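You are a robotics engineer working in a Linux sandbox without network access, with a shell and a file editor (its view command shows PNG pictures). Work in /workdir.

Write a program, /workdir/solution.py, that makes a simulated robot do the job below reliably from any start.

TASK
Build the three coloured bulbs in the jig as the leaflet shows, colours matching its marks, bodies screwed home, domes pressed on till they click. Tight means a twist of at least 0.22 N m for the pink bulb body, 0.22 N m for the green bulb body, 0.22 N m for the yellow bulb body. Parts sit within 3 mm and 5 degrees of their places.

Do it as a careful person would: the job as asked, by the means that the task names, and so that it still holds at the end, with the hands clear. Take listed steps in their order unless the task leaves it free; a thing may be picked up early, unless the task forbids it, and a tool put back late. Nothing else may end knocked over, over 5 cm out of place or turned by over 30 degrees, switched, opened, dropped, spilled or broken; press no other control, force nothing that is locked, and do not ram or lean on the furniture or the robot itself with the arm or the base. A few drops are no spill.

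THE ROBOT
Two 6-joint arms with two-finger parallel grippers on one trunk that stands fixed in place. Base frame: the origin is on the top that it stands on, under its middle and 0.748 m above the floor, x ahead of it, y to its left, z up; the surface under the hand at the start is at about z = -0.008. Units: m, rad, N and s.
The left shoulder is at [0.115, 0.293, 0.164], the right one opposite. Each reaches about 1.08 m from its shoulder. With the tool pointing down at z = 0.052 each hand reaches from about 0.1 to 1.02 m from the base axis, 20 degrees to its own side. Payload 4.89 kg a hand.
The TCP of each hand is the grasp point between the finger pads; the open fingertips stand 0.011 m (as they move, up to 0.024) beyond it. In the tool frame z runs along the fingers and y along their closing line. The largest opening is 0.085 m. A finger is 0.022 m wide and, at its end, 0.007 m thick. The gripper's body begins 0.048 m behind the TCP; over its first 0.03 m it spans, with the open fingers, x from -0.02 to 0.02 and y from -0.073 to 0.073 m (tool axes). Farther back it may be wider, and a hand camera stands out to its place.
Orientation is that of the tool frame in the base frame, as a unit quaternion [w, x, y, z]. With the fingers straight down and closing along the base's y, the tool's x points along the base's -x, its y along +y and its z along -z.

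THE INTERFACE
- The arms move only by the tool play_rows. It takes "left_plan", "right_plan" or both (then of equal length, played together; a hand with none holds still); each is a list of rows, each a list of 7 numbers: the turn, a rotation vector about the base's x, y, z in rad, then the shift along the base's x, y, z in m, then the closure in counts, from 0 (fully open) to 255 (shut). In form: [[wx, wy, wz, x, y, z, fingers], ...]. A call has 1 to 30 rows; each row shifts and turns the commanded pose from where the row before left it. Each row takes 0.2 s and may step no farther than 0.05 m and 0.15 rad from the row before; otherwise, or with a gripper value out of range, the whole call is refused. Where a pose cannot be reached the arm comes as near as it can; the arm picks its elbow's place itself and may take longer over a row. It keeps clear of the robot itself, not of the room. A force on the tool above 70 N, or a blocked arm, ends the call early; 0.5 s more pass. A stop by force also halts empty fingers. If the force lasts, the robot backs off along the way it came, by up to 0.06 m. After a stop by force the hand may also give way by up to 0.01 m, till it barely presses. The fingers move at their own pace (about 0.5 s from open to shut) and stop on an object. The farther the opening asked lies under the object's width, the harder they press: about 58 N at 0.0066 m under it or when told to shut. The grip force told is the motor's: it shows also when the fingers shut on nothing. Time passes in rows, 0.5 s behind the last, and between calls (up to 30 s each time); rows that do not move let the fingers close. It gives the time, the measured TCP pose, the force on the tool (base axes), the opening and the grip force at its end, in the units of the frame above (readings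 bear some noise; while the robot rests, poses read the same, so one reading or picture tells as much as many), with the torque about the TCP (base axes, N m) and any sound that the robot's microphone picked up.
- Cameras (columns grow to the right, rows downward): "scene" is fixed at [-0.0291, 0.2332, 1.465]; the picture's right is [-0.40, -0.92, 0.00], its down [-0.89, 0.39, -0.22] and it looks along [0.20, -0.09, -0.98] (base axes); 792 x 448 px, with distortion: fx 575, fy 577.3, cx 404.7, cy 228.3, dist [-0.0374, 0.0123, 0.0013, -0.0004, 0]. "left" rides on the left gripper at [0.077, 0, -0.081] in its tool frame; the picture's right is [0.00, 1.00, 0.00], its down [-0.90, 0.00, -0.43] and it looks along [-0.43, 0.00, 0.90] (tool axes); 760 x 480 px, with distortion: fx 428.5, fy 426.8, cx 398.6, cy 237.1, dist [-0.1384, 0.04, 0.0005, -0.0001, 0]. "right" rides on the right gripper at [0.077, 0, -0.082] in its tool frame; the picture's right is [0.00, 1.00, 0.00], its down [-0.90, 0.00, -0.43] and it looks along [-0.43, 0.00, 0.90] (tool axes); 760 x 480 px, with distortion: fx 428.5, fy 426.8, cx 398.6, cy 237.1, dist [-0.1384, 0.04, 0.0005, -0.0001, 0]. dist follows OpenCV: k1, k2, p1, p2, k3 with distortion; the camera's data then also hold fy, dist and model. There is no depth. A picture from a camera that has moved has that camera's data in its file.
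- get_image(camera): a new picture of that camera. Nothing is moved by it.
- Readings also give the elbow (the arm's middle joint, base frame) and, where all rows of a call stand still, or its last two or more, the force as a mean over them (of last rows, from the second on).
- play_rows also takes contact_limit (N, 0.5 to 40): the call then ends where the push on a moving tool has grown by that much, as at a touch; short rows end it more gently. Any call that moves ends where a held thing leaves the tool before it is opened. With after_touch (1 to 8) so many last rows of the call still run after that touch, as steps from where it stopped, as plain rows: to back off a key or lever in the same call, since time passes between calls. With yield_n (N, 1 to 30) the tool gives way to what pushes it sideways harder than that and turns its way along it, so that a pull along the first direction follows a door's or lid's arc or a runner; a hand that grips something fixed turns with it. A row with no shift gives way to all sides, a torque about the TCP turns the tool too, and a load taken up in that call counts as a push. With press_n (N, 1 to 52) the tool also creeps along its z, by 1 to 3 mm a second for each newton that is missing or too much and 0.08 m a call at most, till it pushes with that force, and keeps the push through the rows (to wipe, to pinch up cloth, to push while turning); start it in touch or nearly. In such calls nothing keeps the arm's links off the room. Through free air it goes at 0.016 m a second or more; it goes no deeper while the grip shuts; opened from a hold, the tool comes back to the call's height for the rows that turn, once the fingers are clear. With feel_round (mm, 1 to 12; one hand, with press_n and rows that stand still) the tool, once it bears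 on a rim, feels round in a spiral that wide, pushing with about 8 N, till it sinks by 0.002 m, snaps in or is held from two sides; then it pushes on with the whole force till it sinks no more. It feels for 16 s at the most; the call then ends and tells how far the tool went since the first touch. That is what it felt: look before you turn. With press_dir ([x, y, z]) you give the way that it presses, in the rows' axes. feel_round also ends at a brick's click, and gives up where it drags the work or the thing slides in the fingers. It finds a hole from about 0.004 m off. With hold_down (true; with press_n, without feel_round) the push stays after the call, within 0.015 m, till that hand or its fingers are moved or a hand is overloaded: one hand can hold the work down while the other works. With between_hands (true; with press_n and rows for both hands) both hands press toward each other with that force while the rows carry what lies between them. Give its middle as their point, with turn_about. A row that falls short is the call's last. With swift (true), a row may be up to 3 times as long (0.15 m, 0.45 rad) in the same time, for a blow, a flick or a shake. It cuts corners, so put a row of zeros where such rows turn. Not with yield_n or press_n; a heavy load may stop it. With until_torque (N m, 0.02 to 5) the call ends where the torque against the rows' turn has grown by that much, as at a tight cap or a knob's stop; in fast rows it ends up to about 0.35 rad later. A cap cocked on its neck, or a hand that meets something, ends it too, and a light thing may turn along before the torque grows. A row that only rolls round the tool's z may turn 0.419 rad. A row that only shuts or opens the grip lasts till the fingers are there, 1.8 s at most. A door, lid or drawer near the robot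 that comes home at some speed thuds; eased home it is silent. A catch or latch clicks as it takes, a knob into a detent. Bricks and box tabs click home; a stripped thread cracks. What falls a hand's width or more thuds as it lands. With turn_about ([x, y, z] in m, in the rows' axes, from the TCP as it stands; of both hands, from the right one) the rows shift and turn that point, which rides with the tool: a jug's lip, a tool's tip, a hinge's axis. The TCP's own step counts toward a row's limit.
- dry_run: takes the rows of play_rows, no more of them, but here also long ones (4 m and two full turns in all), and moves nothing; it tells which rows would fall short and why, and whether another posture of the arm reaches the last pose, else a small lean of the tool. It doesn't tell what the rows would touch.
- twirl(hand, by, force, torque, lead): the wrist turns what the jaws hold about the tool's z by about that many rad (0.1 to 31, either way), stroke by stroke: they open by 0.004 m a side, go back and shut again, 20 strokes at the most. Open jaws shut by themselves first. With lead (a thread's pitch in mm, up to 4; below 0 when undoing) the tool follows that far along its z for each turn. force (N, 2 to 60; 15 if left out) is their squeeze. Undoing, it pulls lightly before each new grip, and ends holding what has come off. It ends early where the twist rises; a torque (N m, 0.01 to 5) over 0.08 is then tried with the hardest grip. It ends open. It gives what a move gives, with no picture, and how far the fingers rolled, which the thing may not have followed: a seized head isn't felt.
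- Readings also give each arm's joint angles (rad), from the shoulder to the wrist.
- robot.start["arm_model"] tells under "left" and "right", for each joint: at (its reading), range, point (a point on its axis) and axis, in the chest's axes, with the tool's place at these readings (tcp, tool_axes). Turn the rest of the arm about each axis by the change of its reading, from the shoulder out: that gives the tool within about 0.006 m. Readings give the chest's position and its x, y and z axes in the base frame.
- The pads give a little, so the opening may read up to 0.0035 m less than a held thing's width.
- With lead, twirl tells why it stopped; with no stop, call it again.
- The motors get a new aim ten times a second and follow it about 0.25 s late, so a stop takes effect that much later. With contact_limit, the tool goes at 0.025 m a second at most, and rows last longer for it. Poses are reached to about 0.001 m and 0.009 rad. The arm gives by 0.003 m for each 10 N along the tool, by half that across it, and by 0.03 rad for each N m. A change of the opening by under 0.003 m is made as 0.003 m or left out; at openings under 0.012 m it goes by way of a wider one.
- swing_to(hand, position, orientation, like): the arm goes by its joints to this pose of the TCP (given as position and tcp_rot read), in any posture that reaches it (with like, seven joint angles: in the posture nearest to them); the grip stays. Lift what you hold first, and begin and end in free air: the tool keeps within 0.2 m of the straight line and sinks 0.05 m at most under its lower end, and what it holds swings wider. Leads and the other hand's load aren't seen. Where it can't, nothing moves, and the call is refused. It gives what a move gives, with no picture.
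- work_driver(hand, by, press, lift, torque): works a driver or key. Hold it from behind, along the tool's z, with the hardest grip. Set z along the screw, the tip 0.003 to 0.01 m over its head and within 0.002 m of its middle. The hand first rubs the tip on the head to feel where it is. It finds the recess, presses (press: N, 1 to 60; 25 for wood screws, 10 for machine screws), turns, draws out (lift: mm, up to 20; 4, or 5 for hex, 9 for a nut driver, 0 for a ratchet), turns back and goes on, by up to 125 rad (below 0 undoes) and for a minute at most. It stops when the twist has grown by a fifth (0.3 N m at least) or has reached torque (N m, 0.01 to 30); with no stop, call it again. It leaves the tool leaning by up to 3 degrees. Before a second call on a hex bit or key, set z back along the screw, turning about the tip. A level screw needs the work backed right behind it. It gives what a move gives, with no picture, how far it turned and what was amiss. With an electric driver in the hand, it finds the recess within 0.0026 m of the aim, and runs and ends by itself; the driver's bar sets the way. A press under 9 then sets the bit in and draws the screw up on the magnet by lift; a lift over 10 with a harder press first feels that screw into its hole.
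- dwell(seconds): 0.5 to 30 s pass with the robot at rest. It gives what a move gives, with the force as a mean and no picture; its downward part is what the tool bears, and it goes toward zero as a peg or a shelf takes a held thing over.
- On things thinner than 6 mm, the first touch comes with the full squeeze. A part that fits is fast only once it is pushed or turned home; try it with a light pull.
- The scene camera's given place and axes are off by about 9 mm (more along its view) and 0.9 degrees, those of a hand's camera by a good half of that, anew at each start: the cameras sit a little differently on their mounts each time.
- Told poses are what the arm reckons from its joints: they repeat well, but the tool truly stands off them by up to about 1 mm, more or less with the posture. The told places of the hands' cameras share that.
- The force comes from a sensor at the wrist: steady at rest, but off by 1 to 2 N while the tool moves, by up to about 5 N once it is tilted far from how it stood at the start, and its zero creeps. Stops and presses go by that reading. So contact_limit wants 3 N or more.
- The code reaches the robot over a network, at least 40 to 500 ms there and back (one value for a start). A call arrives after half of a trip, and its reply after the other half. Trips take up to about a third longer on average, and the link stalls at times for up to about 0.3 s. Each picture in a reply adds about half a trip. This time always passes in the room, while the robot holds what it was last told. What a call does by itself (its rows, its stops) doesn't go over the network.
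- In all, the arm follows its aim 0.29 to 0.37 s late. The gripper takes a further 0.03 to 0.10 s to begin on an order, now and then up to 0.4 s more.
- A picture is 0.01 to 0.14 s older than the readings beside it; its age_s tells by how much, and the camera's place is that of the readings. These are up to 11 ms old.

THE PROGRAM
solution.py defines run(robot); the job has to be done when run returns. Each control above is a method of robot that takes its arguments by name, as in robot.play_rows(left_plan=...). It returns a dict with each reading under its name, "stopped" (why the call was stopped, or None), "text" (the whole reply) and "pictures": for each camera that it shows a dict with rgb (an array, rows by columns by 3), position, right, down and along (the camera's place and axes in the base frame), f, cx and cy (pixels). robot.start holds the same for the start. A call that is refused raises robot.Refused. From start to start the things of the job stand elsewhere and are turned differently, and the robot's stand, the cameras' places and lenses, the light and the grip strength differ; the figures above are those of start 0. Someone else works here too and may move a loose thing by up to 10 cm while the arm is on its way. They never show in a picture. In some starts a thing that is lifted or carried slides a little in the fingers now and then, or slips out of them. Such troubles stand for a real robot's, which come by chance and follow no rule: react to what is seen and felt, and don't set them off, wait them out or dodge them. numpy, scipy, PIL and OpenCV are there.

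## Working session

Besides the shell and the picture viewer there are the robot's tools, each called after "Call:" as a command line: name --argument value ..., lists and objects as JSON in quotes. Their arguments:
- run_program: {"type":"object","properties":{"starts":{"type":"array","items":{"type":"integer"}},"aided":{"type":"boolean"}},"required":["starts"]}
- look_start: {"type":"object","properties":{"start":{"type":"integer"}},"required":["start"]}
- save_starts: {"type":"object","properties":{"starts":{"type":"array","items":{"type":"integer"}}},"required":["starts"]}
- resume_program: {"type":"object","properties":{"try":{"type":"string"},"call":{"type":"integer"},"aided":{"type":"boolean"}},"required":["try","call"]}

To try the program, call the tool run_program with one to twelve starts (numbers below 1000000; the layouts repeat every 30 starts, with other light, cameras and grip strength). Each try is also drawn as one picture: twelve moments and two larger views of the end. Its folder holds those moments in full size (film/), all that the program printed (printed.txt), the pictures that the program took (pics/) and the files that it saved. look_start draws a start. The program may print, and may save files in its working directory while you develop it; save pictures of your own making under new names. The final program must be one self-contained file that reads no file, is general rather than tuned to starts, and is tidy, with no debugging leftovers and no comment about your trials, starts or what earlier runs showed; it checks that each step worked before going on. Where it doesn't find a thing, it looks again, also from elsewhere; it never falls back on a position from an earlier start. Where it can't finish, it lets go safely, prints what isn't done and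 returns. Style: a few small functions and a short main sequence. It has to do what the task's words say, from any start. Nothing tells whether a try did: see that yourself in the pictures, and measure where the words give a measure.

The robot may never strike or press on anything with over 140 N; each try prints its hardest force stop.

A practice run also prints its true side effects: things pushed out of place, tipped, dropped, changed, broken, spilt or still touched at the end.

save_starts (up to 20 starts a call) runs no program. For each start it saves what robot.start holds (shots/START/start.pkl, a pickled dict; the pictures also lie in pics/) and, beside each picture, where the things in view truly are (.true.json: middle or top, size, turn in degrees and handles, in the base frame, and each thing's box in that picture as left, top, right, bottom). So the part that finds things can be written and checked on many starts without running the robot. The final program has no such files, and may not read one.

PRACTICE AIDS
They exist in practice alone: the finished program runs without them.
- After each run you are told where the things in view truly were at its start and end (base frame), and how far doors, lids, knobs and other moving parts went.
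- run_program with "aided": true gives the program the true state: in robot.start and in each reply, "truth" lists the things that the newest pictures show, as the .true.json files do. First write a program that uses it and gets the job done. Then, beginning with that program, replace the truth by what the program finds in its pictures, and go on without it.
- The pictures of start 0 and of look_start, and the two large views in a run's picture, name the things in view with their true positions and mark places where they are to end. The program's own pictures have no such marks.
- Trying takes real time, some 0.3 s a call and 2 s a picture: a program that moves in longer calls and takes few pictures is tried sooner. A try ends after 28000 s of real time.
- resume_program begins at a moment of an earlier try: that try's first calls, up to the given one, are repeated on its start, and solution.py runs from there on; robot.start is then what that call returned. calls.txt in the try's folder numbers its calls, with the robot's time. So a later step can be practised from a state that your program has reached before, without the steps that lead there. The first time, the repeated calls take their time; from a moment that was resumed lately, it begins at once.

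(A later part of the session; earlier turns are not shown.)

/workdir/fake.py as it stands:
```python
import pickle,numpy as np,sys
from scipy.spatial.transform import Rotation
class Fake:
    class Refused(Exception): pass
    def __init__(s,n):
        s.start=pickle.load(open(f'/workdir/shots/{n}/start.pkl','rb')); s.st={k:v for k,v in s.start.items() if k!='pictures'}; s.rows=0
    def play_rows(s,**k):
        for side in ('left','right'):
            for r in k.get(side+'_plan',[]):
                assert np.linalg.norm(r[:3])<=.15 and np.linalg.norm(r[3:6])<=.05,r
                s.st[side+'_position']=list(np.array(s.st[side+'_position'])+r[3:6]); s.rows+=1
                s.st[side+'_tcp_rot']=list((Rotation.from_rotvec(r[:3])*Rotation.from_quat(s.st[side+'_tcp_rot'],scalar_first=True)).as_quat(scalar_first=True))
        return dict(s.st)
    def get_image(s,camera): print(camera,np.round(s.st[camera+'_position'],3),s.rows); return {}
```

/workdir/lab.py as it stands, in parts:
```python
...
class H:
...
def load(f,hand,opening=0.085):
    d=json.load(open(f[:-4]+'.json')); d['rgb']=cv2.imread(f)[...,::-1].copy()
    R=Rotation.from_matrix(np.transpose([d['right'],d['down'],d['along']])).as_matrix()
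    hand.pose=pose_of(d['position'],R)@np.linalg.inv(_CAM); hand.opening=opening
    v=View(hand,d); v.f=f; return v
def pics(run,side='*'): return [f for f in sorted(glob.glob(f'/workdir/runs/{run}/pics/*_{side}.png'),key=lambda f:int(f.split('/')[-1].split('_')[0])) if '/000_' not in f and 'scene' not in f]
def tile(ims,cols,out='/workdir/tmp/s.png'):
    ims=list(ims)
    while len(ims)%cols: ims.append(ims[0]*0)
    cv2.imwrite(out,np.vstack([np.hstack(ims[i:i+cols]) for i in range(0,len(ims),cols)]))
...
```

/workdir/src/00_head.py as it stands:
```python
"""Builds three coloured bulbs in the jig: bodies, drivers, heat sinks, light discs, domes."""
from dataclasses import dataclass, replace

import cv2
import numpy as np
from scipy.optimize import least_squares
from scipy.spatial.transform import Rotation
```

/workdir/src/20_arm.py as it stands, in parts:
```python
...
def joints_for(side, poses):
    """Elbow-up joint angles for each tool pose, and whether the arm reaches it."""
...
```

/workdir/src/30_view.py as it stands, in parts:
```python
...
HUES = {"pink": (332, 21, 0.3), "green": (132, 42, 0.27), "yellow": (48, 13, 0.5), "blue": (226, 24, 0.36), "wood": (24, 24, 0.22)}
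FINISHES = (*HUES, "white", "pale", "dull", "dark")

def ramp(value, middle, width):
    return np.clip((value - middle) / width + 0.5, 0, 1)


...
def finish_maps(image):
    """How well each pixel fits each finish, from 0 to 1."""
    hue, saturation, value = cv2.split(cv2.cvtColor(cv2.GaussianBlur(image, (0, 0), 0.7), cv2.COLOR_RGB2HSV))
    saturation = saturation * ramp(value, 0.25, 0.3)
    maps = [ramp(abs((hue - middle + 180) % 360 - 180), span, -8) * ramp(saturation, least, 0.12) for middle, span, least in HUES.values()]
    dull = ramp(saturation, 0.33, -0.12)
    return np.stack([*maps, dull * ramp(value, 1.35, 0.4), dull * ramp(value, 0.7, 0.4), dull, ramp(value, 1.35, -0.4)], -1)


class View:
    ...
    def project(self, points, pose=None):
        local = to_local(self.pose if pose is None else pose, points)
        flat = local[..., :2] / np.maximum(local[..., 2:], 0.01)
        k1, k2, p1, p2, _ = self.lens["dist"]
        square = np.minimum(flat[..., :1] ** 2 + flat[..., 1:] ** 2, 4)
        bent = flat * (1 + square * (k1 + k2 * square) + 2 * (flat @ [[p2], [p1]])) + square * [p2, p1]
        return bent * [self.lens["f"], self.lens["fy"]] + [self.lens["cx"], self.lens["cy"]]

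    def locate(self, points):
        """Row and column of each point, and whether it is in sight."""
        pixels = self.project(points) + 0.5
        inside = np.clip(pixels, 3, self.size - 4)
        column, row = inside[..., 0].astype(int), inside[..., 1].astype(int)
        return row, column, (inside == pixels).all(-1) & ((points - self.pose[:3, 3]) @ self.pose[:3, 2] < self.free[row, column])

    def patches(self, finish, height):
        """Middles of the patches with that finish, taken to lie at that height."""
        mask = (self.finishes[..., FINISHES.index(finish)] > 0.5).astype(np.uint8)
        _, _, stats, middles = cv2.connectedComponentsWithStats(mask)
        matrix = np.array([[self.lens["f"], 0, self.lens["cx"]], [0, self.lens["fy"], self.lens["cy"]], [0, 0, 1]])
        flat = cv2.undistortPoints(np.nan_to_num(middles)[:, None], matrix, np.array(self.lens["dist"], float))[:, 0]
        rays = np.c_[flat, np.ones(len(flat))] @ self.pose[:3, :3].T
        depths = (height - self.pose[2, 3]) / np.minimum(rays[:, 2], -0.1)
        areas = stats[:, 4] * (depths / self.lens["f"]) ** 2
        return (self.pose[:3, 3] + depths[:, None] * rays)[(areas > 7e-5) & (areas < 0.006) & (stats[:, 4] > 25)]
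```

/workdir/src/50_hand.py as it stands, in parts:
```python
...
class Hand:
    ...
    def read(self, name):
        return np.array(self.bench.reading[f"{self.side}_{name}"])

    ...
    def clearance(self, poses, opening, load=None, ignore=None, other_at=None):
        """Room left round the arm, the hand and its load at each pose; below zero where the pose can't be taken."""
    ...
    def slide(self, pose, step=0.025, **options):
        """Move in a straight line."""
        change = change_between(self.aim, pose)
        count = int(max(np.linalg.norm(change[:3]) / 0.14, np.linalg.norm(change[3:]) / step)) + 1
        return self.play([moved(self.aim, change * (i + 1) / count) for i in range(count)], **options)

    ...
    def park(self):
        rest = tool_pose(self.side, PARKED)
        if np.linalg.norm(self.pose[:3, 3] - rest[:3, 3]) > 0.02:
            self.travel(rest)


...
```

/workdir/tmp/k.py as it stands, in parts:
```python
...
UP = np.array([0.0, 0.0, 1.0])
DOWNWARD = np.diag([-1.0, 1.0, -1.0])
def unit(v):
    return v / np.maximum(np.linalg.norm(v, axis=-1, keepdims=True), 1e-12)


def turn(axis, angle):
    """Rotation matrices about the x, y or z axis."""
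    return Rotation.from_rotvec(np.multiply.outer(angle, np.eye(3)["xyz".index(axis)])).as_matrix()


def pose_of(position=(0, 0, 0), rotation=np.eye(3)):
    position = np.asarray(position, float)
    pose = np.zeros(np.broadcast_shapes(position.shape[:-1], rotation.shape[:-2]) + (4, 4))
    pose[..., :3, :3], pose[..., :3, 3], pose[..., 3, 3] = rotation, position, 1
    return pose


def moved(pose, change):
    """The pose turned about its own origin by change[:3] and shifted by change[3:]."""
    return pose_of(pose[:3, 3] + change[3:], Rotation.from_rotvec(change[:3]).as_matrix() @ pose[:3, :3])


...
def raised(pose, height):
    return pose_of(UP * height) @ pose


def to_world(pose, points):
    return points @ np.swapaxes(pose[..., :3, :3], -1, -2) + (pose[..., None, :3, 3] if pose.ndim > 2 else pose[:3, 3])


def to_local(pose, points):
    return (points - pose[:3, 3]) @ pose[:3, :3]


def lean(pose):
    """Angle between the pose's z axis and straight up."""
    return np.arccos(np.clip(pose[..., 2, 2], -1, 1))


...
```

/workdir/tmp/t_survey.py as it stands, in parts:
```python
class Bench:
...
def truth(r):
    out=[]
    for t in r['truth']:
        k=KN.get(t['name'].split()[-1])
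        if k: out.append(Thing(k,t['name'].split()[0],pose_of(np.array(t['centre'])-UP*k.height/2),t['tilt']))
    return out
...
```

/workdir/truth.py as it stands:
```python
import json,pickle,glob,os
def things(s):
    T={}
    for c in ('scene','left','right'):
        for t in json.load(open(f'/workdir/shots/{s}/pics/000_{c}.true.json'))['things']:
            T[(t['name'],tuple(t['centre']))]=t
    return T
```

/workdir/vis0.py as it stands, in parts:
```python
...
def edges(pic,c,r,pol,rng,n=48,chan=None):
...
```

View /workdir/tmp/s.png

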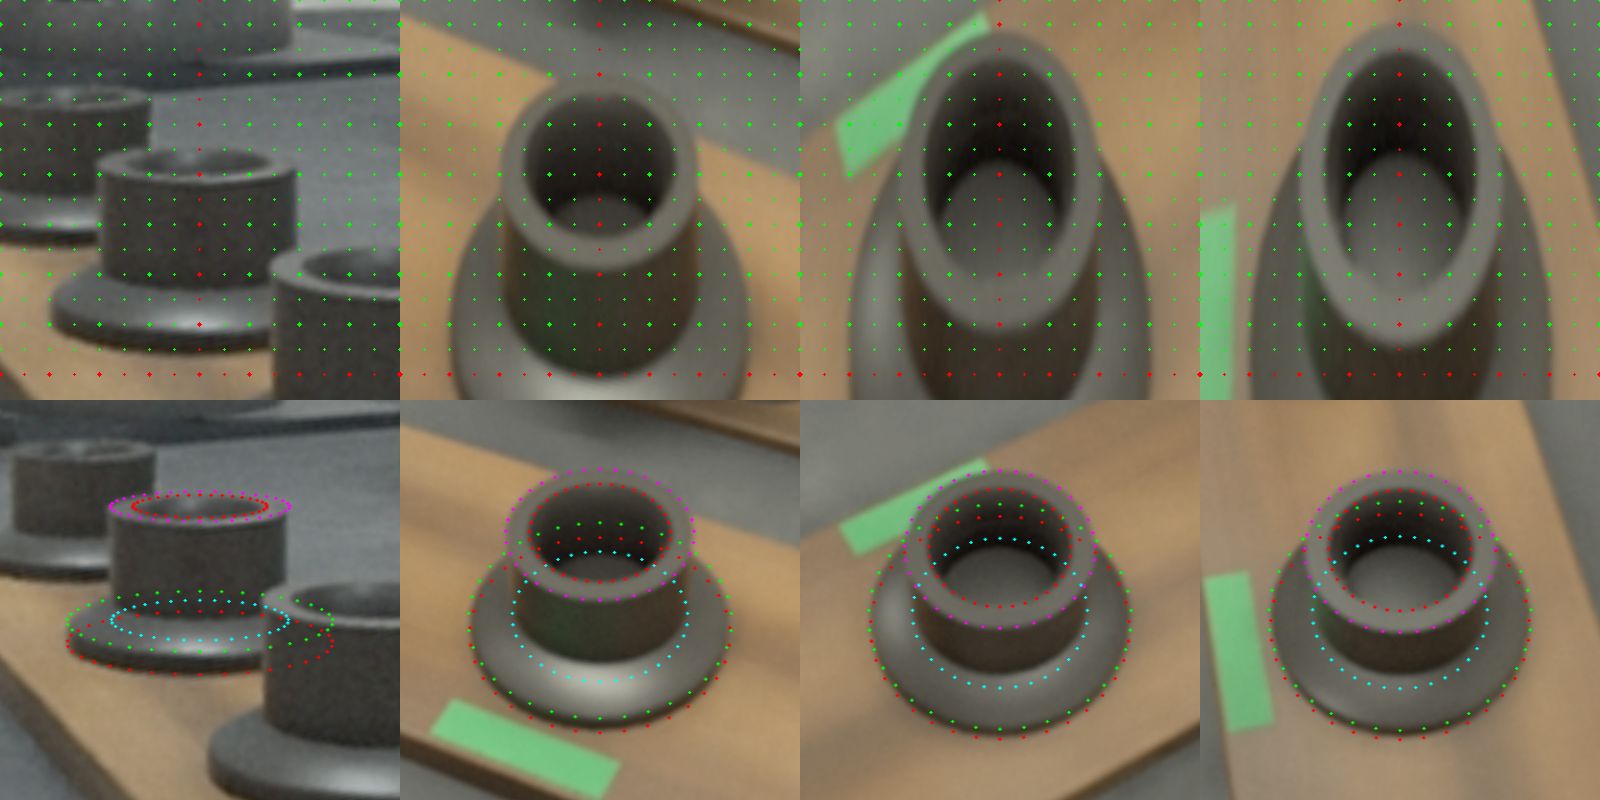

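```bash
cd /workdir && python - <<'E'
import re
s=open('src/30_view.py').read()
s=s.replace('''FINISHES = (*HUES, "white", "pale", "dull", "dark")''','''FINISHES = (*HUES, "mark", "white", "pale", "dull", "dark")''')
s=s.replace('''    return np.stack([*maps, dull * ramp(value, 1.35, 0.4), dull * ramp(value, 0.7, 0.4), dull, ramp(value, 1.35, -0.4)], -1)''',
'''    bright = ramp(value, 1.35, 0.4)
    return np.stack([*maps, np.max(maps[:3], 0), dull * bright, dull * ramp(value, 0.7, 0.4), dull, 1 - bright], -1)''')
s=s.replace('''    def patches(self''','''    def edges(self, points, directions, reach):
        """For model edges: the picture's best edge within so many pixels, its normal, its offset and its strength."""
        pixels = self.project(points)
        normals = unit((self.project(points + 1e-4 * directions) - pixels)[:, ::-1] * [1, -1])
        offsets = np.arange(-reach - 1, reach + 1.1, 0.5)
        grid = (pixels[:, None] + offsets[:, None] * normals[:, None]).astype(np.float32)
        tones = cv2.remap(self.tones, grid, None, cv2.INTER_LINEAR, borderMode=cv2.BORDER_REPLICATE)
        slope = np.linalg.norm(tones[:, 2:] - tones[:, :-2], axis=-1)
        before, here, after = slope[:, :-2], slope[:, 1:-1], slope[:, 2:]
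        strength = here * (here > before) * (here >= after)
        best = np.arange(len(points)), (strength / (1 + 2 * (offsets[2:-2] / reach) ** 2)).argmax(1)
        offset = (offsets[2:-2] + np.clip(0.25 * (after - before) / (abs(2 * here - before - after) + 1e-9), -0.25, 0.25))[best]
        return pixels + offset[:, None] * normals, normals, offset, ramp(strength[best], 0.03, 0.03)

    def patches(self''')
open('src/30_view.py','w').write(s)
s=open('src/00_head.py').read()
s=s.replace("from dataclasses import dataclass, replace\n","from dataclasses import dataclass, replace\nfrom functools import cache, cached_property\n").replace("from scipy.optimize import least_squares\n","")
open('src/00_head.py','w').write(s)
E
cat > src/15_parts.py <<'E'
# ---------------------------------------------------------------- the parts

COLOURS = ("pink", "green", "yellow")


@dataclass(frozen=True, eq=False)
class Kind:
    """A turned part. Its outline lists radius and height in mm and the finish from there on, outside first."""
    name: str
    outline: tuple
    leans: tuple = (0.0,)       # of its axis, in the ways that it can lie
    grip_width: float = 0.0
    tip_height: float = 0.0     # of the fingertips over the part's foot
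    seat: float = 0.0           # of the placed part's foot over the table
    entry: float = 0.0          # how far over its seat the part is still free

    @cached_property
    def corners(self):
        return np.array([corner[:2] for corner in self.outline]) / 1000

    @cached_property
    def normals(self):
        return unit(np.diff(self.corners, axis=0)[:, ::-1] * [1, -1])

    @cached_property
    def radius(self):
        return self.corners[:, 0].max()

    @cached_property
    def height(self):
        return self.corners[:, 1].max()

    @cached_property
    def section(self):
        """Where there is material, by height and radius in quarter millimetres."""
        image = np.zeros((400, 400), np.uint8)
        cv2.fillPoly(image, [np.int32(self.corners * 4000)], 1)
        return cv2.polylines(image, [np.int32(self.corners * 4000)], False, 0, 3) > 0


BODY = Kind("bulb body", ((0, 0, "dull"), (10.5, 0, "dull"), (12.5, 3, "dull"), (12.5, 17, "pale"), (16.5, 34, "pale"),
                          (28, 50, "own"), (28, 62, "white"), (20, 62, "pale"), (20, 55, "pale"), (11, 36, "pale"),
                          (11, 26, "pale"), (0, 26, "")), (0, 1.2, np.pi), 0.0555, 0.044, 0.0276, 0.019)
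DRIVER = Kind("bulb driver", ((0, 0, "blue"), (8.7, 0, "blue"), (9.6, 1, "blue"), (9.6, 26, "blue"), (8.7, 27, "blue"),
                              (6, 27, "pale"), (6, 44, "dull"), (6, 48, "pale"), (6, 51, "pale"), (4.5, 53, "pale"),
                              (0, 53, "")), (0, np.pi / 2), 0.012, 0.035, 0.048, 0.04)
SINK = Kind("heat sink", ((6.2, 0, "white"), (19, 0, "dull"), (19, 6, "white"), (22.5, 6, "dull"), (22.5, 13.8, "white"),
                          (21.4, 15, "white"), (6.2, 15, "dull"), (6.2, 0, "")), (0, np.pi / 2, np.pi), 0.0455, 0.0075, 0.0781, 0.027)
DISC = Kind("light disc", ((6.2, 0, "own"), (20, 0, "own"), (20, 2, "own"), (10, 2, "pale"), (10, 12, "white"),
                           (6.2, 12, "dull"), (6.2, 0, "")), (0, 2.36, np.pi), 0.0192, 0.0035, 0.093, 0.012)
DOME = Kind("bulb dome", ((26.5, 0, "own"), (28.3, 0, "own"), (28.3, 12, "own"), (27, 22, "own"), (21.5, 33.5, "own"),
                          (12.5, 40.5, "own"), (0, 42.5, "own"), (0, 40, "own"), (20, 32, "own"), (26.5, 12, "own"),
                          (26.5, 0, "")), (0, 1.9, 2.8), 0.0555, 0.003, 0.0837, 0.026)
SOCKET = Kind("socket", ((0, 12, "dull"), (30, 12, "dull"), (30, 15, "dull"), (19.8, 22, "dull"), (19.8, 43, "dull"),
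                         (15, 43, "dull"), (15, 21, "dull"), (0, 21, "")))


def swept(outline, angles):
    """Radius and height, turned about the z axis."""
    radius, height, angles = np.broadcast_arrays(outline[..., 0], outline[..., 1], angles)
    return np.stack([radius * np.cos(angles), radius * np.sin(angles), height], -1)


@dataclass(eq=False)
class Thing:
    kind: Kind
    colour: str
    pose: np.ndarray            # origin in the middle of the foot, z along the axis
    score: float = 0.0

    @property
    def middle(self):
        return to_world(self.pose, UP * self.kind.height / 2)

    def solids(self):
        """A stack of three cylinders that covers the thing."""
        radii, heights = self.kind.corners.T
        levels = np.linspace(0, self.kind.height, 4)
        wide = [radii[(heights > a - 0.009) & (heights < b + 0.007)].max() for a, b in zip(levels, levels[1:])]
        return [(self.pose @ pose_of(UP * (a + levels[1] / 2)), (r, levels[1] / 2)) for a, r in zip(levels, wide)]

    def hull(self):
        return to_world(self.pose, swept(self.kind.corners[1:7, None], np.arange(12) * np.pi / 6).reshape(-1, 3))

    def hides(self, points, eye):
        points, eye = to_local(self.pose, points), to_local(self.pose, eye)
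        rays = unit(eye - points)
        nearest = ((UP * self.kind.height / 2 - points) * rays).sum(1)
        along = np.maximum(nearest[:, None] + np.arange(-0.042, 0.042, 0.001), 0.001)
        x, y, z = 4000 * (points[:, None] + along[..., None] * rays[:, None]).T
        return self.kind.section[tuple(np.clip([z, np.hypot(x, y)], 0, 399).astype(int))].any(0)

    def contour(self, view, others=()):
        """Points on the edges that the view should show, and the edges' directions there."""
        corners, normals = self.kind.corners, self.kind.normals
        eye = to_local(self.pose, view.pose[:3, 3])
        bearing = np.arctan2(eye[1], eye[0])
        gain, bar = normals[:, 0] * np.hypot(eye[0], eye[1]), (normals * (corners[:-1] - [0, eye[2]])).sum(1)
        points, directions = [], []
        for i, (a, b) in enumerate(zip(corners, corners[1:])):
            angles = np.linspace(-np.pi, np.pi, int(a[0] * 2500), endpoint=False)
            before, after = gain[i - 1] * np.cos(angles) > bar[i - 1], gain[i] * np.cos(angles) > bar[i]
            sharp = normals[i - 1] @ normals[i] < 0.75 or self.kind.outline[i - 1][2] != self.kind.outline[i][2]
            angles = bearing + angles[before | after if sharp else before ^ after]
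            points.append(swept(a, angles))
            directions.append(swept(np.array([1, 0]), angles + np.pi / 2))
            if abs(bar[i]) < abs(gain[i]):
                line = np.linspace(a, b, int(np.linalg.norm(b - a) * 400) + 2)[1:-1]
                for angle in bearing + np.arccos(bar[i] / gain[i]) * np.array([-1, 1]):
                    points.append(swept(line, angle))
                    directions.append(swept(unit(b - a) + 0 * line, angle))
        points, directions = to_world(self.pose, np.vstack(points)), np.vstack(directions) @ self.pose[:3, :3].T
        seen = view.locate(points)[2]
        for thing in (self, *others):
            seen[seen] = ~thing.hides(points[seen], view.pose[:3, 3])
        return points[seen], directions[seen]


E
cat > src/35_match.py <<'E'
# ---------------------------------------------------------------- matching shapes to pictures

TELLING = {"pale": 0.25, "dull": 0.1}
UPRIGHT, FREE = np.array([1e-5, 1e-5, 1e-5, 0.01, 0.01, 0.003]), np.array([0.2, 0.2, 0.2, 0.01, 0.01, 0.01])


def pattern(spots):
    """Arrays of place, normal, finish and weight from a list of such spots."""
    places, normals, finishes, weights = zip(*spots)
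    return np.array(places), np.array(normals), np.array([*map(FINISHES.index, finishes)]), np.array(weights) / sum(weights)


@cache
def part_pattern(kind, colour):
    spots = []
    for a, b, normal, (_, _, finish) in zip(kind.corners, kind.corners[1:], kind.normals, kind.outline):
        area = (a[0] + b[0]) * np.linalg.norm(b - a) * TELLING.get(finish, 1)
        count = int(30 * area / kind.radius ** 2)
        for i in range(count if normal[0] > -0.1 else 0):
            spots.append((swept(a + (b - a) * (i + 0.5) / count, 2.4 * i), swept(normal, 2.4 * i), finish.replace("own", colour), 1))
    return pattern(spots)


def agreement(spots, poses, views):
    """For each pose, the share of the pattern that the views show with the right finish."""
    places, normals, finishes, weights = spots
    places, normals = to_world(poses, places), normals @ np.swapaxes(poses[..., :3, :3], -1, -2)
    right, total = 0, 0.02 * len(views) ** 0.5
    for view in views:
        row, column, seen = view.locate(places)
        weight = weights * seen * np.maximum(np.einsum("...i,...i", unit(view.pose[:3, 3] - places), normals), 0)
        right, total = right + (weight * view.finishes[row, column, finishes]).sum(-1), total + weight.sum(-1)
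    return right / total


def climb(rate, guesses, spread, rounds=8):
    """The best-rated row that is found by scattering ever closer round the best guesses."""
    rng = np.random.default_rng(0)
    for i in range(rounds):
        best = guesses[np.argsort(-rate(guesses))[:10]]
        guesses = np.vstack([best, np.repeat(best, 7, 0) + rng.normal(size=(70, len(spread))) * spread * 0.7 ** i])
    return best[0]


def sightings(thing, views, reach, others=()):
    """For each view: points of the thing's edges in its own frame, where the view shows them, and weighted normals."""
    for view in views:
        points, directions = thing.contour(view, others)
        if len(points):
            pixels, normals, _, strength = view.edges(points, directions, reach)
            yield view, to_local(thing.pose, points), pixels, normals * strength[:, None]


def adjusted(misses, guess, spread, scale):
    """One robust least-squares step on misses in pixels, for unknowns that should lie within the spread of zero."""
    base = misses(guess)
    slopes = np.transpose([(misses(guess + 1e-3 * step) - base) * 1e3 for step in np.diag(spread)])
    step = np.zeros(len(guess))
    for _ in range(6):
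        weighted = slopes.T / (1 + ((base + slopes @ step) / scale) ** 2) / (3 * scale) ** 2
        step = -np.linalg.solve(weighted @ slopes + np.eye(len(guess)), weighted @ base + guess / spread)
    return guess + step * spread


def fitted(thing, views, spread, others=(), reaches=(6, 4, 2.5, 2)):
    """The thing with its edges laid on those in the views, and a score from 0 to 1 for how well they show it."""
    def misses(change):
        pose = moved(thing.pose, change)
        return np.concatenate([[0], *(((view.project(to_world(pose, points)) - pixels) * normals).sum(1)
                                      for view, points, pixels, normals in seen)])
    found, change = replace(thing), np.zeros(6)
    for reach in reaches:
        seen = list(sightings(found, views, reach, others))
        change = adjusted(misses, change, spread, reach / 3)
        found.pose = moved(thing.pose, change)
    found.score = support(found, views, others)
    return found


def support(thing, views, others=()):
    hits, count = 0, 10
    for view in views:
        points, directions = thing.contour(view, others)
        if len(points):
            leeway = 0.8 + 0.12 / np.linalg.norm(thing.middle - view.pose[:3, 3])
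            _, _, offset, strength = view.edges(points, directions, 3)
            hits, count = hits + strength @ ramp(abs(offset), leeway, -1), count + len(points)
    thing.parts = (hits / count, agreement(part_pattern(thing.kind, thing.colour), thing.pose, views))
    return np.sqrt(hits / count * agreement(part_pattern(thing.kind, thing.colour), thing.pose, views))


def resting(kind, rows, table):
    """Poses from rows of the middle's x and y, the gap to the table, and the axis's lean and heading."""
    x, y, gap, tilt, heading = np.moveaxis(rows, -1, 0)
    radii, heights = kind.corners.T
    low = (np.multiply.outer(np.cos(tilt), heights - kind.height / 2) - np.multiply.outer(abs(np.sin(tilt)), radii)).min(-1)
    middle = np.stack([x, y, table + np.clip(gap, 0, 0.045) - low], -1)
    return pose_of(middle, turn("z", heading) @ turn("y", tilt)) @ pose_of(-UP * kind.height / 2)


def part_near(kind, colour, point, views, table):
    """The best account that the views give of such a part lying about there, if any."""
    views = [view for view in views if view.locate(point)[2]]
    spots, found, stereo = part_pattern(kind, colour), [], len(views) > 1
    for tilt in kind.leans if views else ():
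        lying = 0 < tilt < np.pi
        spread = np.array([0.006, 0.006, 0.004 * stereo, 0.15 * lying, 0.3])
        guesses = np.random.default_rng(0).normal(size=(400 if lying else 120, 5)) * spread * [2, 2, 1, 1, 20]
        best = climb(lambda rows: agreement(spots, resting(kind, rows, table), views), guesses + [*point[:2], 0, tilt, 0], spread, 6)
        pose = resting(kind, best, table)
        if agreement(spots, pose, views) > 0.35:
            found.append(fitted(Thing(kind, colour, pose), views, (FREE if lying else UPRIGHT) * [1, 1, 1, 1, 1, max(stereo, 0.1)]))
    return max(found, key=lambda thing: thing.score - 0.02 * (lean(thing.pose) > 0.1), default=None)


E
cat > src/40_fixtures.py <<'E'
# ---------------------------------------------------------------- the jig, the rack and the leaflet

SOCKETS = [pose_of([0, y, 0]) for y in (0.1, 0, -0.1)]
MARK = np.array([(-0.0377, y, 0.0122) for y in (-0.014, -0.005, 0.005, 0.014)])
SLANT = turn("y", -np.arctan2(0.265, 0.193))


def board_spots(half, height):
    """Wood just inside the edge of a board and none just outside."""
    border = [(x, y, x, 0) for x in (-1, 1) for y in np.linspace(-0.9, 0.9, 8)] + [(x, y, 0, y) for x in (-0.6, 0, 0.6) for y in (-1, 1)]
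    return [((x * half[0] + out * dx, y * half[1] + out * dy, height), UP, finish, weight)
            for x, y, dx, dy in border for out, finish, weight in ((-0.006, "wood", 1), (0.01, "dull", 0.4))]


def mark_spots(socket, finish):
    return [(point, UP, finish, 1.5) for point in to_world(socket, MARK)]


JIG = (pattern(board_spots((0.044, 0.16), 0.012) + [spot for socket in SOCKETS for spot in mark_spots(socket, "mark")]),
       [(pose_of(), (0.044, 0.16, 0.012))] + [(socket, half) for socket in SOCKETS for half in ((0.029, 0.018), (0.02, 0.043))])
RACK = (pattern(board_spots((0.029, 0.12), 0.006)),
        [(pose_of(), (0.029, 0.12, 0.006))] + [(pose_of([0, y, 0]), (0.019, 0.024)) for y in (0.08, 0, -0.08)])
LEAFLET = (pattern([(SLANT @ [x, y, 0], SLANT[:, 2], "white", 1) for x in (0.008, 0.05, 0.13, 0.25) for y in np.linspace(-0.2, 0.2, 7)]
                   + [(SLANT @ [x, y, 0], UP, "dark", 1) for x in (0.01, 0.05, 0.1, 0.15) for y in (-0.225, 0.225)]
                   + [((x, y, 0), UP, "dark", 0.7) for x in (-0.012, -0.04) for y in np.linspace(-0.2, 0.2, 7)]),
           [(pose_of(SLANT @ [0.164, 0, -0.08], SLANT), (0.168, 0.215, 0.085))])


def find_fixture(fixture, views, table, near=None):
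    """Pose of a fixture whose front faces the robot, and how well the views agree with it."""
    def poses(rows):
        return pose_of(rows * [1, 1, 0] + UP * table, turn("z", rows[..., 2]))
    guesses = np.mgrid[0.1:0.8:0.02, -0.5:0.5:0.03, -1.2:1.21:0.2].reshape(3, -1).T
    if near is not None:
        guesses = guesses[np.linalg.norm(guesses[:, :2] - near[:2, 3], axis=1) < 0.06]
    best = poses(climb(lambda rows: agreement(fixture[0], poses(rows), views), guesses, [0.012, 0.02, 0.1], 12))
    return best, agreement(fixture[0], best, views)


def mark_colour(socket, views):
    return max(COLOURS, key=lambda colour: agreement(pattern(mark_spots(socket, colour)), np.eye(4), views))


def calibrate(hand, views, jig):
    """Find the true seat of the hand's camera together with the jig's pose, from views of the jig from many sides."""
    def misses(x):
        pose, mount = moved(jig, x[6:]), moved(np.eye(4), x[:6])
        return np.concatenate([((view.project(to_world(pose @ socket, points), view.told @ mount) - pixels) * normals).sum(1)
                               for socket, (view, points, pixels, normals) in seen])
    spread, x = np.array([0.02, 0.02, 0.02, 0.01, 0.01, 0.01, 1e-5, 1e-5, 0.05, 0.02, 0.02, 0.02]), np.zeros(12)
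    shown = [find_fixture(JIG, [view], jig[2, 3], jig)[0] for view in views]
    for reach in (10, 8, 5, 3, 2, 2):
        seen = [(socket, sighting) for view, pose in zip(views, shown) for socket in SOCKETS
                for sighting in sightings(Thing(SOCKET, "", pose @ socket), [view], reach)]
        x = adjusted(misses, x, spread, reach / 3)
        hand.camera_error, shown = x[:6], [moved(jig, x[6:])] * len(views)
        for view in views:
            view.mount()
    return shown[0], np.median(abs(misses(x)))


E
cat >> lab.py <<'E'
def draw(v,things=(),fix=(),sc=1):
    im=v.lens['rgb'][...,::-1].copy(); im=cv2.resize(im,None,fx=sc,fy=sc,interpolation=cv2.INTER_CUBIC if sc>1 else cv2.INTER_AREA)
    def dots(P,c):
        for x,y in (v.project(P)+.5)*sc-.5:
            if abs(x)<5000 and abs(y)<5000: cv2.circle(im,(int(x*16),int(y*16)),12,c,-1,cv2.LINE_AA,4)
    for t in things: dots(t.contour(v,[u for u in things if u is not t and np.linalg.norm(u.middle-t.middle)<.15])[0],(0,0,255))
    for f,p in fix: dots(to_world(p,f[0][0]),(255,255,0))
    return im
def crop(v,things,at,half=.045,n=260):
    d=np.linalg.norm(at-v.pose[:3,3]); r=v.lens['f']*half/d; sc=n/2/r; im=draw(v,things,sc=sc); c=(v.project(at)+.5)*sc-.5
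    return cv2.getRectSubPix(im,(n,n),tuple(map(float,c)))
def yaw(p): return round(float(np.degrees(np.arctan2(p[1,0],p[0,0]))),1)
E
python - <<'E'
from lab import *
from truth import things
ims=[]
for n in (1,2,3,5,7,8):
    hs={'left':H('left'),'right':H('right')}
    V=[load(f,hs[f.split('_')[-1][:-4]]) for f in pics(f'012_start{n}')[:14]]
    t=time.time(); R=[find_fixture(f,V,-.005) for f in (JIG,RACK,LEAFLET)]
    lf=[t for t in things(n).values() if t['name']=='leaflet'][0]
    print(n,[(p[:2,3].round(3),yaw(p),round(float(s),2)) for p,s in R],to_world(R[2][0],np.array([.0965,0,0]))[:2]-lf['centre'][:2],lf['yaw']+90,round(time.time()-t,1))
    for s,h in hs.items():
        j,m=calibrate(h,[v for v in V if v.hand is h and v.locate(R[0][0][:3,3])[2]],R[0][0]); print('  ',s,h.camera_error,j[:3,3],yaw(j),round(m,2),lf['foot_top_z'][0])
    ims.append(draw(V[4],[Thing(SOCKET,'',j@s) for s in SOCKETS],zip((JIG,RACK,LEAFLET),[r[0] for r in R]),.7))
tile(ims,3)
E
```

```text
1 [(array([ 0.313, -0.001]), -1.9, 0.79), (array([ 0.324, -0.044]), -1.8, 0.77), (array([0.609, 0.024]), 5.7, 0.9)] [ 0.0014 -0.0018] 6.0 4.3
   left [ 0.004   0.0007 -0.0124  0.0028 -0.0028 -0.0088] [ 0.3121 -0.0009 -0.0002] -1.2 0.32 -0.003
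   right [ 0.0051 -0.0025 -0.0004 -0.0028 -0.0028  0.0047] [ 0.3112 -0.0008 -0.0065] -1.0 0.28 -0.003
2 [(array([0.289, 0.191]), -1.6, 0.75), (array([0.407, 0.192]), -0.8, 0.85), (array([0.567, 0.156]), -0.9, 0.85)] [0.0042 0.0018] 0.0 4.0
   left [-0.0033 -0.0031 -0.0006  0.0013 -0.0001  0.0073] [ 0.2873  0.1919 -0.0037] -0.8 0.35 -0.004
   right [ 0.0071  0.0008  0.0012  0.0024 -0.0028  0.0052] [ 0.288   0.1918 -0.0032] -0.9 0.33 -0.004
3 [(array([0.305, 0.067]), 10.0, 0.86), (array([0.425, 0.081]), 11.0, 0.89), (array([0.592, 0.132]), 4.7, 0.88)] [-0.0011  0.0017] 5.0 4.1
   left [-0.0052 -0.0035  0.0106 -0.0058 -0.0007 -0.001 ] [ 0.3044  0.0642 -0.0039] 9.5 0.34 -0.003
   right [-0.     -0.0001  0.004   0.002   0.0027  0.0006] [ 0.3048  0.0642 -0.0044] 9.8 0.34 -0.003
5 [(array([0.303, 0.009]), -1.8, 0.74), (array([0.424, 0.01 ]), -0.7, 0.88), (array([ 0.582, -0.098]), 0.7, 0.9)] [ 0.001  -0.0039] 1.0 3.8
   left [ 0.0002  0.0123 -0.0078  0.0024  0.0039 -0.0045] [ 0.3073  0.0107 -0.0029] -0.6 0.28 -0.007
   right [ 0.0076 -0.0039  0.0061  0.0002  0.0003 -0.0024] [ 0.3073  0.0113 -0.0049] -0.5 0.3 -0.007
7 [(array([0.262, 0.08 ]), 1.8, 0.85), (array([0.279, 0.039]), 1.4, 0.82), (array([ 0.544, -0.026]), 9.6, 0.86)] [ 0.0033 -0.0029] 12.0 3.8
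   left [-0.0037 -0.0045 -0.0041 -0.0009  0.0005  0.0086] [ 0.2612  0.0779 -0.0078] 1.6 0.3 -0.008
   right [ 0.0012  0.0006  0.0018 -0.0027 -0.0084 -0.0037] [ 0.2611  0.0778 -0.0109] 1.7 0.38 -0.008
8 [(array([ 0.304, -0.144]), -0.1, 0.87), (array([ 0.424, -0.141]), -0.1, 0.91), (array([ 0.611, -0.106]), -3.7, 0.88)] [0.0051 0.001 ] -3.0 3.7
   left [0.0035 0.0088 0.0139 0.0033 0.0025 0.0023] [ 0.3051 -0.1375 -0.0052] -0.5 0.3 -0.006
   right [-0.0079 -0.0029  0.0054  0.0015  0.0019  0.0105] [ 0.3054 -0.1374 -0.0077] -0.5 0.36 -0.006
```

View /workdir/tmp/s.png

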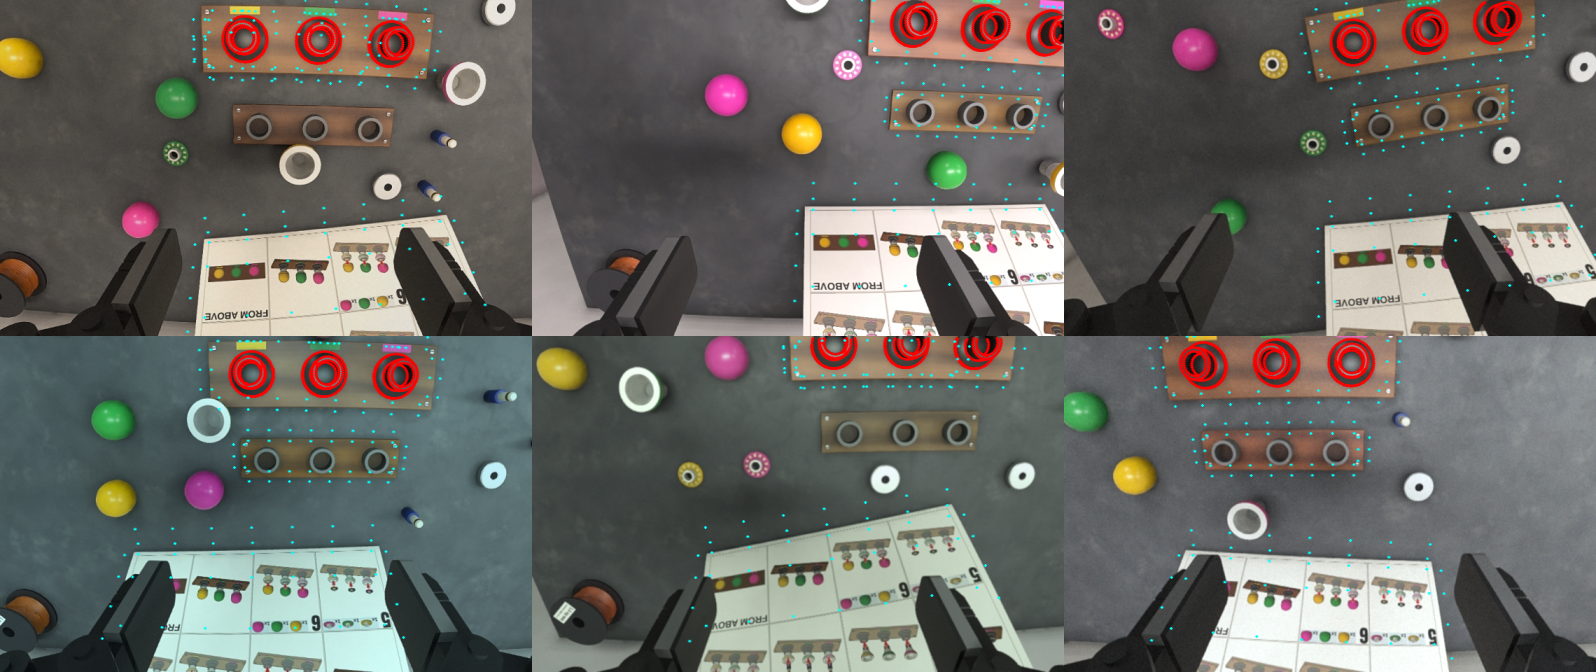

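```bash
cd /workdir && tail -4 runs/012_start7/calls.txt | cut -c1-300; cat runs/012_start7/printed.txt | head -30 | cut -c1-200; python - <<'E'
from lab import *
from fake import Fake
from truth import things as TT
exec(open('tmp/t_survey.py').read())
for n,tg in ((7,(.186,-.207)),(5,(.157,.299))):
    b=Bench(Fake(n)); r={'truth':list(TT(n).values())}
    for h in b.hands: h.slide(raised(h.aim,.36-h.aim[2,3]))
    for h in b.hands: h.park()
    b.loose=truth(r); lf=[t for t in r['truth'] if t['name']=='leaflet'][0]; b.table=lf['foot_top_z'][0]
    ym=np.mean([t.middle[1] for t in b.loose])
    b.fixed=[(pose_of([.345,ym,0.02]),(.12,.25,.025)),(pose_of(lf['centre'],turn('z',np.radians(lf['yaw']))),np.array(lf['size'])/2)]
    h=b.hands[0 if n==7 else 1]
    G=pose_of([*tg,0.02],turn('z',np.arange(24)*np.pi/12)@DOWNWARD); t=min(b.loose,key=lambda t:np.linalg.norm(t.middle[:2]-tg))
    c=h.clearance(G,.08,ignore=t); print(c.round(3)); print(joints_for(h.side,G)[0][c.argmax()])
    for z in (.1,.2,.3,.4): print(z,h.clearance(raised(G,z),.08).round(3))
E
```

```text
130 282.2 s play_rows
131 285.4 s play_rows
132 286.5 s play_rows
133 288.3 s play_rows
103.4 left bulb driver 0.012 45.1 
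132.3 left light disc 0.0188 44.7 
161.8 left bulb driver 0.012 44.7 
197.1 left bulb body 0.0556 44.8 
223.7 left bulb dome 0.0464 41.4 
252.9 left bulb body 0.0556 44.7 
282.2 left bulb dome 0.0472 40.2 
Traceback (most recent call last):
  File "solution.py", line 377, in run
    h.other.park()
    ~~~~~~~~~~~~^^
  File "solution.py", line 339, in park
    self.travel(rest)
    ~~~~~~~~~~~^^^^^^
  File "solution.py", line 330, in travel
    raise Trouble(f"the {self.side} arm finds no clear way")
<run_path>.Trouble: the left arm finds no clear way
[ 0.02   0.026  0.022  0.011  0.    -0.012 -0.016 -1.    -1.    -0.01  -0.002  0.007  0.02   0.026  0.022  0.011  0.    -0.012 -0.016 -0.016 -0.014 -0.01  -0.002  0.007]
[1.1614 0.5739 1.7173 2.2912 1.5708 1.4232]
0.1 [ 0.07   0.072  0.062  0.054  0.054  0.054  0.063 -1.    -1.     0.063  0.063  0.066  0.07   0.072  0.067  0.064  0.063  0.063  0.063  0.063  0.063  0.063  0.063  0.066]
0.2 [ 0.056  0.056  0.056  0.056  0.056  0.056  0.056 -1.    -1.     0.056  0.056  0.056  0.056  0.056  0.056  0.056  0.056  0.056  0.056  0.056  0.056  0.056  0.056  0.056]
0.3 [ 0.032  0.032  0.032  0.032  0.032  0.032  0.032 -1.    -1.     0.032  0.032  0.032  0.032  0.032  0.032  0.032  0.032  0.032  0.032  0.032  0.032  0.032  0.032  0.032]
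0.4 [ 0.029  0.03   0.032  0.012 -0.005 -0.017 -0.019 -1.    -1.     0.004  0.024  0.032  0.029  0.03   0.036  0.036  0.036  0.036  0.036  0.036  0.036  0.036  0.036  0.032]
[-0.006 -0.002 -0.007 -0.008 -0.003  0.005  0.007  0.018  0.023  0.023  0.023  0.02   0.008 -0.002 -0.007 -0.008 -0.003 -1.    -0.024 -0.04  -0.047 -0.047 -0.042 -0.027]
[ 1.2509  0.7381  1.4166  2.1547  1.5708 -0.8435]
0.1 [ 0.005 -0.002 -0.007 -0.008 -0.003  0.006  0.018  0.03   0.03   0.03   0.03   0.02   0.008 -0.002 -0.007 -0.008 -0.003 -1.    -0.011 -0.025 -0.03  -0.03  -0.026 -0.014]
0.2 [-0.01 -0.01 -0.01 -0.01 -0.01 -0.01 -0.01 -0.01 -0.01 -0.01 -0.01 -0.01 -0.01 -0.01 -0.01 -0.01 -0.01 -1.   -0.01 -0.01 -0.01 -0.01 -0.01 -0.01]
0.3 [-0.051 -0.051 -0.051 -0.051 -0.051 -0.051 -0.051 -0.051 -0.051 -0.051 -0.051 -0.051 -0.051 -0.051 -0.051 -0.051 -0.051 -1.    -0.051 -0.051 -0.051 -0.051 -0.051 -0.051]
0.4 [-0.045 -0.045 -0.045 -0.045 -0.045 -0.045 -0.045 -0.045 -0.045 -0.045 -0.045 -0.045 -0.045 -0.045 -0.056 -0.064 -0.067 -1.    -0.056 -0.045 -0.045 -0.045 -0.045 -0.045]
```

```bash
cd /workdir && tail -32 runs/008_start0/printed.txt | cut -c1-170; echo; tail -14 runs/009_start0/printed.txt | cut -c1-220; python - <<'E'
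import pickle
s=pickle.load(open('/workdir/shots/0/start.pkl','rb')); print(s.keys()); m=s['arm_model']['right']
print([j['range'] for j in m['joints']] if 'joints' in m else m)
E
```

```text
   TRUE yellow bulb body [0.266, -0.054, 0.046] 90.0 0 [0.014, 0.077]
turn t 56.4 p [0.2667, -0.054, 0.0706] F [3.7, 1.9, -0.1] T [0.03, 0.18, -0.17] op 0.0544 54.6 ['stopped in row 4 (left hand): the torque grew by the amount asked; the co
   TRUE yellow bulb body [0.266, -0.054, 0.045] 68.0 0 [0.014, 0.076]
tight t 58.0 p [0.2668, -0.054, 0.0706] F [1.8, 3.2, 0.4] T [-0.03, 0.1, 0.18] op 0.0544 54.6 []
   TRUE yellow bulb body [0.266, -0.054, 0.045] 68.0 0 [0.014, 0.076]
tight t 59.6 p [0.2668, -0.054, 0.0706] F [3.3, 2.3, -0.5] T [-0.05, -0.02, 0.18] op 0.0544 54.3 []
   TRUE yellow bulb body [0.266, -0.054, 0.045] 67.0 0 [0.014, 0.076]
tight t 61.1 p [0.2669, -0.0539, 0.0706] F [4.6, 2.5, -0.1] T [-0.08, 0.18, 0.2] op 0.0544 55.0 []
   TRUE yellow bulb body [0.266, -0.054, 0.045] 65.0 0 [0.014, 0.076]
tight t 62.7 p [0.2669, -0.0539, 0.0706] F [4.3, 1.8, -0.9] T [0.08, 0.11, 0.21] op 0.0544 55.3 []
   TRUE yellow bulb body [0.266, -0.054, 0.045] 64.0 0 [0.014, 0.076]
tight t 64.3 p [0.267, -0.0539, 0.0706] F [3.7, 2.3, -0.1] T [-0.05, -0.02, 0.21] op 0.0544 55.1 []
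   TRUE yellow bulb body [0.266, -0.054, 0.045] 63.0 0 [0.014, 0.076]
tight t 65.8 p [0.2671, -0.0539, 0.0706] F [4.4, 1.7, -0.4] T [0.02, 0.1, 0.21] op 0.0544 56.1 []
   TRUE yellow bulb body [0.266, -0.054, 0.045] 61.0 0 [0.014, 0.076]
tight t 67.4 p [0.2671, -0.0539, 0.0706] F [3.4, 2.3, 0.3] T [-0.13, -0.16, 0.46] op 0.0544 56.0 []
   TRUE yellow bulb body [0.266, -0.054, 0.045] 61.0 0 [0.014, 0.076]
tight t 69.0 p [0.2668, -0.0541, 0.0706] F [2.7, 1.9, -0.7] T [-0.1, -0.1, 0.46] op 0.0544 54.8 []
   TRUE yellow bulb body [0.266, -0.054, 0.045] 61.0 0 [0.014, 0.076]
tight t 70.5 p [0.2662, -0.0545, 0.0706] F [2.5, 1.4, 0.1] T [-0.02, 0.04, 0.36] op 0.054 53.2 []
   TRUE yellow bulb body [0.266, -0.054, 0.045] 61.0 0 [0.014, 0.076]
tight t 72.1 p [0.2661, -0.0545, 0.0705] F [-0.8, 0.2, 0.4] T [-0.03, -0.04, 0.39] op 0.0536 51.7 []
   TRUE yellow bulb body [0.266, -0.054, 0.045] 61.0 0 [0.014, 0.076]
tight t 73.7 p [0.2662, -0.0545, 0.0706] F [0.3, -0.2, 0.8] T [0.04, 0.06, 0.34] op 0.0536 49.0 []
   TRUE yellow bulb body [0.266, -0.054, 0.045] 61.0 0 [0.014, 0.076]
tight t 75.2 p [0.2661, -0.0545, 0.0706] F [-0.2, -0.4, 0.7] T [0.02, 0.1, 0.66] op 0.0532 48.9 []
   TRUE yellow bulb body [0.266, -0.054, 0.045] 61.0 0 [0.014, 0.076]
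tight t 76.8 p [0.2663, -0.0544, 0.0706] F [0.6, -0.7, 0.1] T [0.11, 0.04, 0.94] op 0.0532 48.5 []
   TRUE yellow bulb body [0.266, -0.054, 0.045] 61.0 0 [0.014, 0.076]
open t 78.0 p [0.2663, -0.0544, 0.0706] F [1.0, -0.3, -0.3] T [0.04, 0.14, 0.0] op 0.0688 0.0 []
   TRUE yellow bulb body [0.266, -0.054, 0.045] 61.0 0 [0.014, 0.076]
done                                                                                                                                                                      

press t 181.0 p [0.2664, -0.0542, 0.0992] F [-4.9, -4.9, 28.0] T [-0.26, 0.07, 0.14] op 0.0552 57.9 []
   TRUE yellow bulb dome [0.266, -0.054, 0.097] -76.0 0 [0.076, 0.119]
press t 182.8 p [0.2664, -0.0542, 0.0991] F [-7.1, -6.1, 36.7] T [-0.33, 0.12, 0.12] op 0.0552 57.7 []
   TRUE yellow bulb dome [0.266, -0.054, 0.097] -76.0 0 [0.076, 0.119]
press t 184.6 p [0.2664, -0.0542, 0.0991] F [-8.2, -6.2, 39.5] T [-0.46, 0.1, -0.01] op 0.0552 58.0 []
   TRUE yellow bulb dome [0.266, -0.054, 0.097] -76.0 0 [0.076, 0.119]
press t 186.3 p [0.2664, -0.0541, 0.0991] F [-9.3, -7.0, 44.5] T [-0.51, 0.13, -0.08] op 0.0552 58.0 []
   TRUE yellow bulb dome [0.266, -0.054, 0.097] -76.0 0 [0.076, 0.119]
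press t 188.1 p [0.2663, -0.0542, 0.099] F [-9.7, -8.4, 49.8] T [-0.42, 0.19, -0.07] op 0.0552 57.8 []
   TRUE yellow bulb dome [0.266, -0.054, 0.097] -76.0 0 [0.076, 0.119]
rel t 190.1 p [0.2662, -0.0542, 0.099] F [-0.2, -0.4, 0.4] T [0.08, -0.03, 0.02] op 0.0792 0.1 []
up t 191.5 p [0.2663, -0.0544, 0.1713] F [0.3, -0.3, 0.0] T [0.05, 0.05, 0.02] op 0.0792 0.1 []
   TRUE yellow bulb dome [0.266, -0.054, 0.097] -76.0 0 [0.076, 0.119]
done                                                                                                                                                                                                                        
dict_keys(['stopped', 'text', 't', 'left_position', 'left_tcp_rot', 'left_force', 'left_ft_torque', 'left_opening', 'left_finger_force', 'left_joint angles', 'left_elbow', 'right_position', 'right_tcp_rot', 'right_force', 'right_ft_torque', 'right_opening', 'right_finger_force', 'right_joint angles', 'right_elbow', 'chest position', 'chest axes', 'pictures', 'arm_model'])
{'at': [0.62413, 0.2714, 0.0, 1.36642, 1.63764, 1.57062, 0.62396], 'range': [[-2.96706, 2.96706], [-1.65806, 1.95477], [0.0, 0.0], [0.03491, 2.86234], [-1.15192, 4.76475], [-2.96706, 2.96706], [-3.05433, 3.05433]], 'point': [[0.06, -0.42, 0.0], [-0.0206, -0.308, 0.0], [-0.0206, -0.308, 0.0], [0.1484, -0.3478, 0.4095], [0.4658, -0.1192, 0.3833], [0.3915, -0.0161, 0.3833], [0.4727, 0.0423, 0.2833]], 'axis': [[0.0, 0.0, 1.0], [-0.5843, 0.8115, 0.0], [0.0, 0.0, 0.0], [-0.5843, 0.8115, 0.0], [0.5843, -0.8115, 0.0], [-0.8115, -0.5843, 0.0], [-0.0001, 0.0001, -1.0]], 'slides': [False, False, False, False, False, False, False], 'tcp': [0.4727, 0.0423, 0.1412], 'tool_axes': [[-1.0, -0.0001, 0.0001], [-0.0001, 1.0, 0.0001], [-0.0001, 0.0001, -1.0]]}
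```

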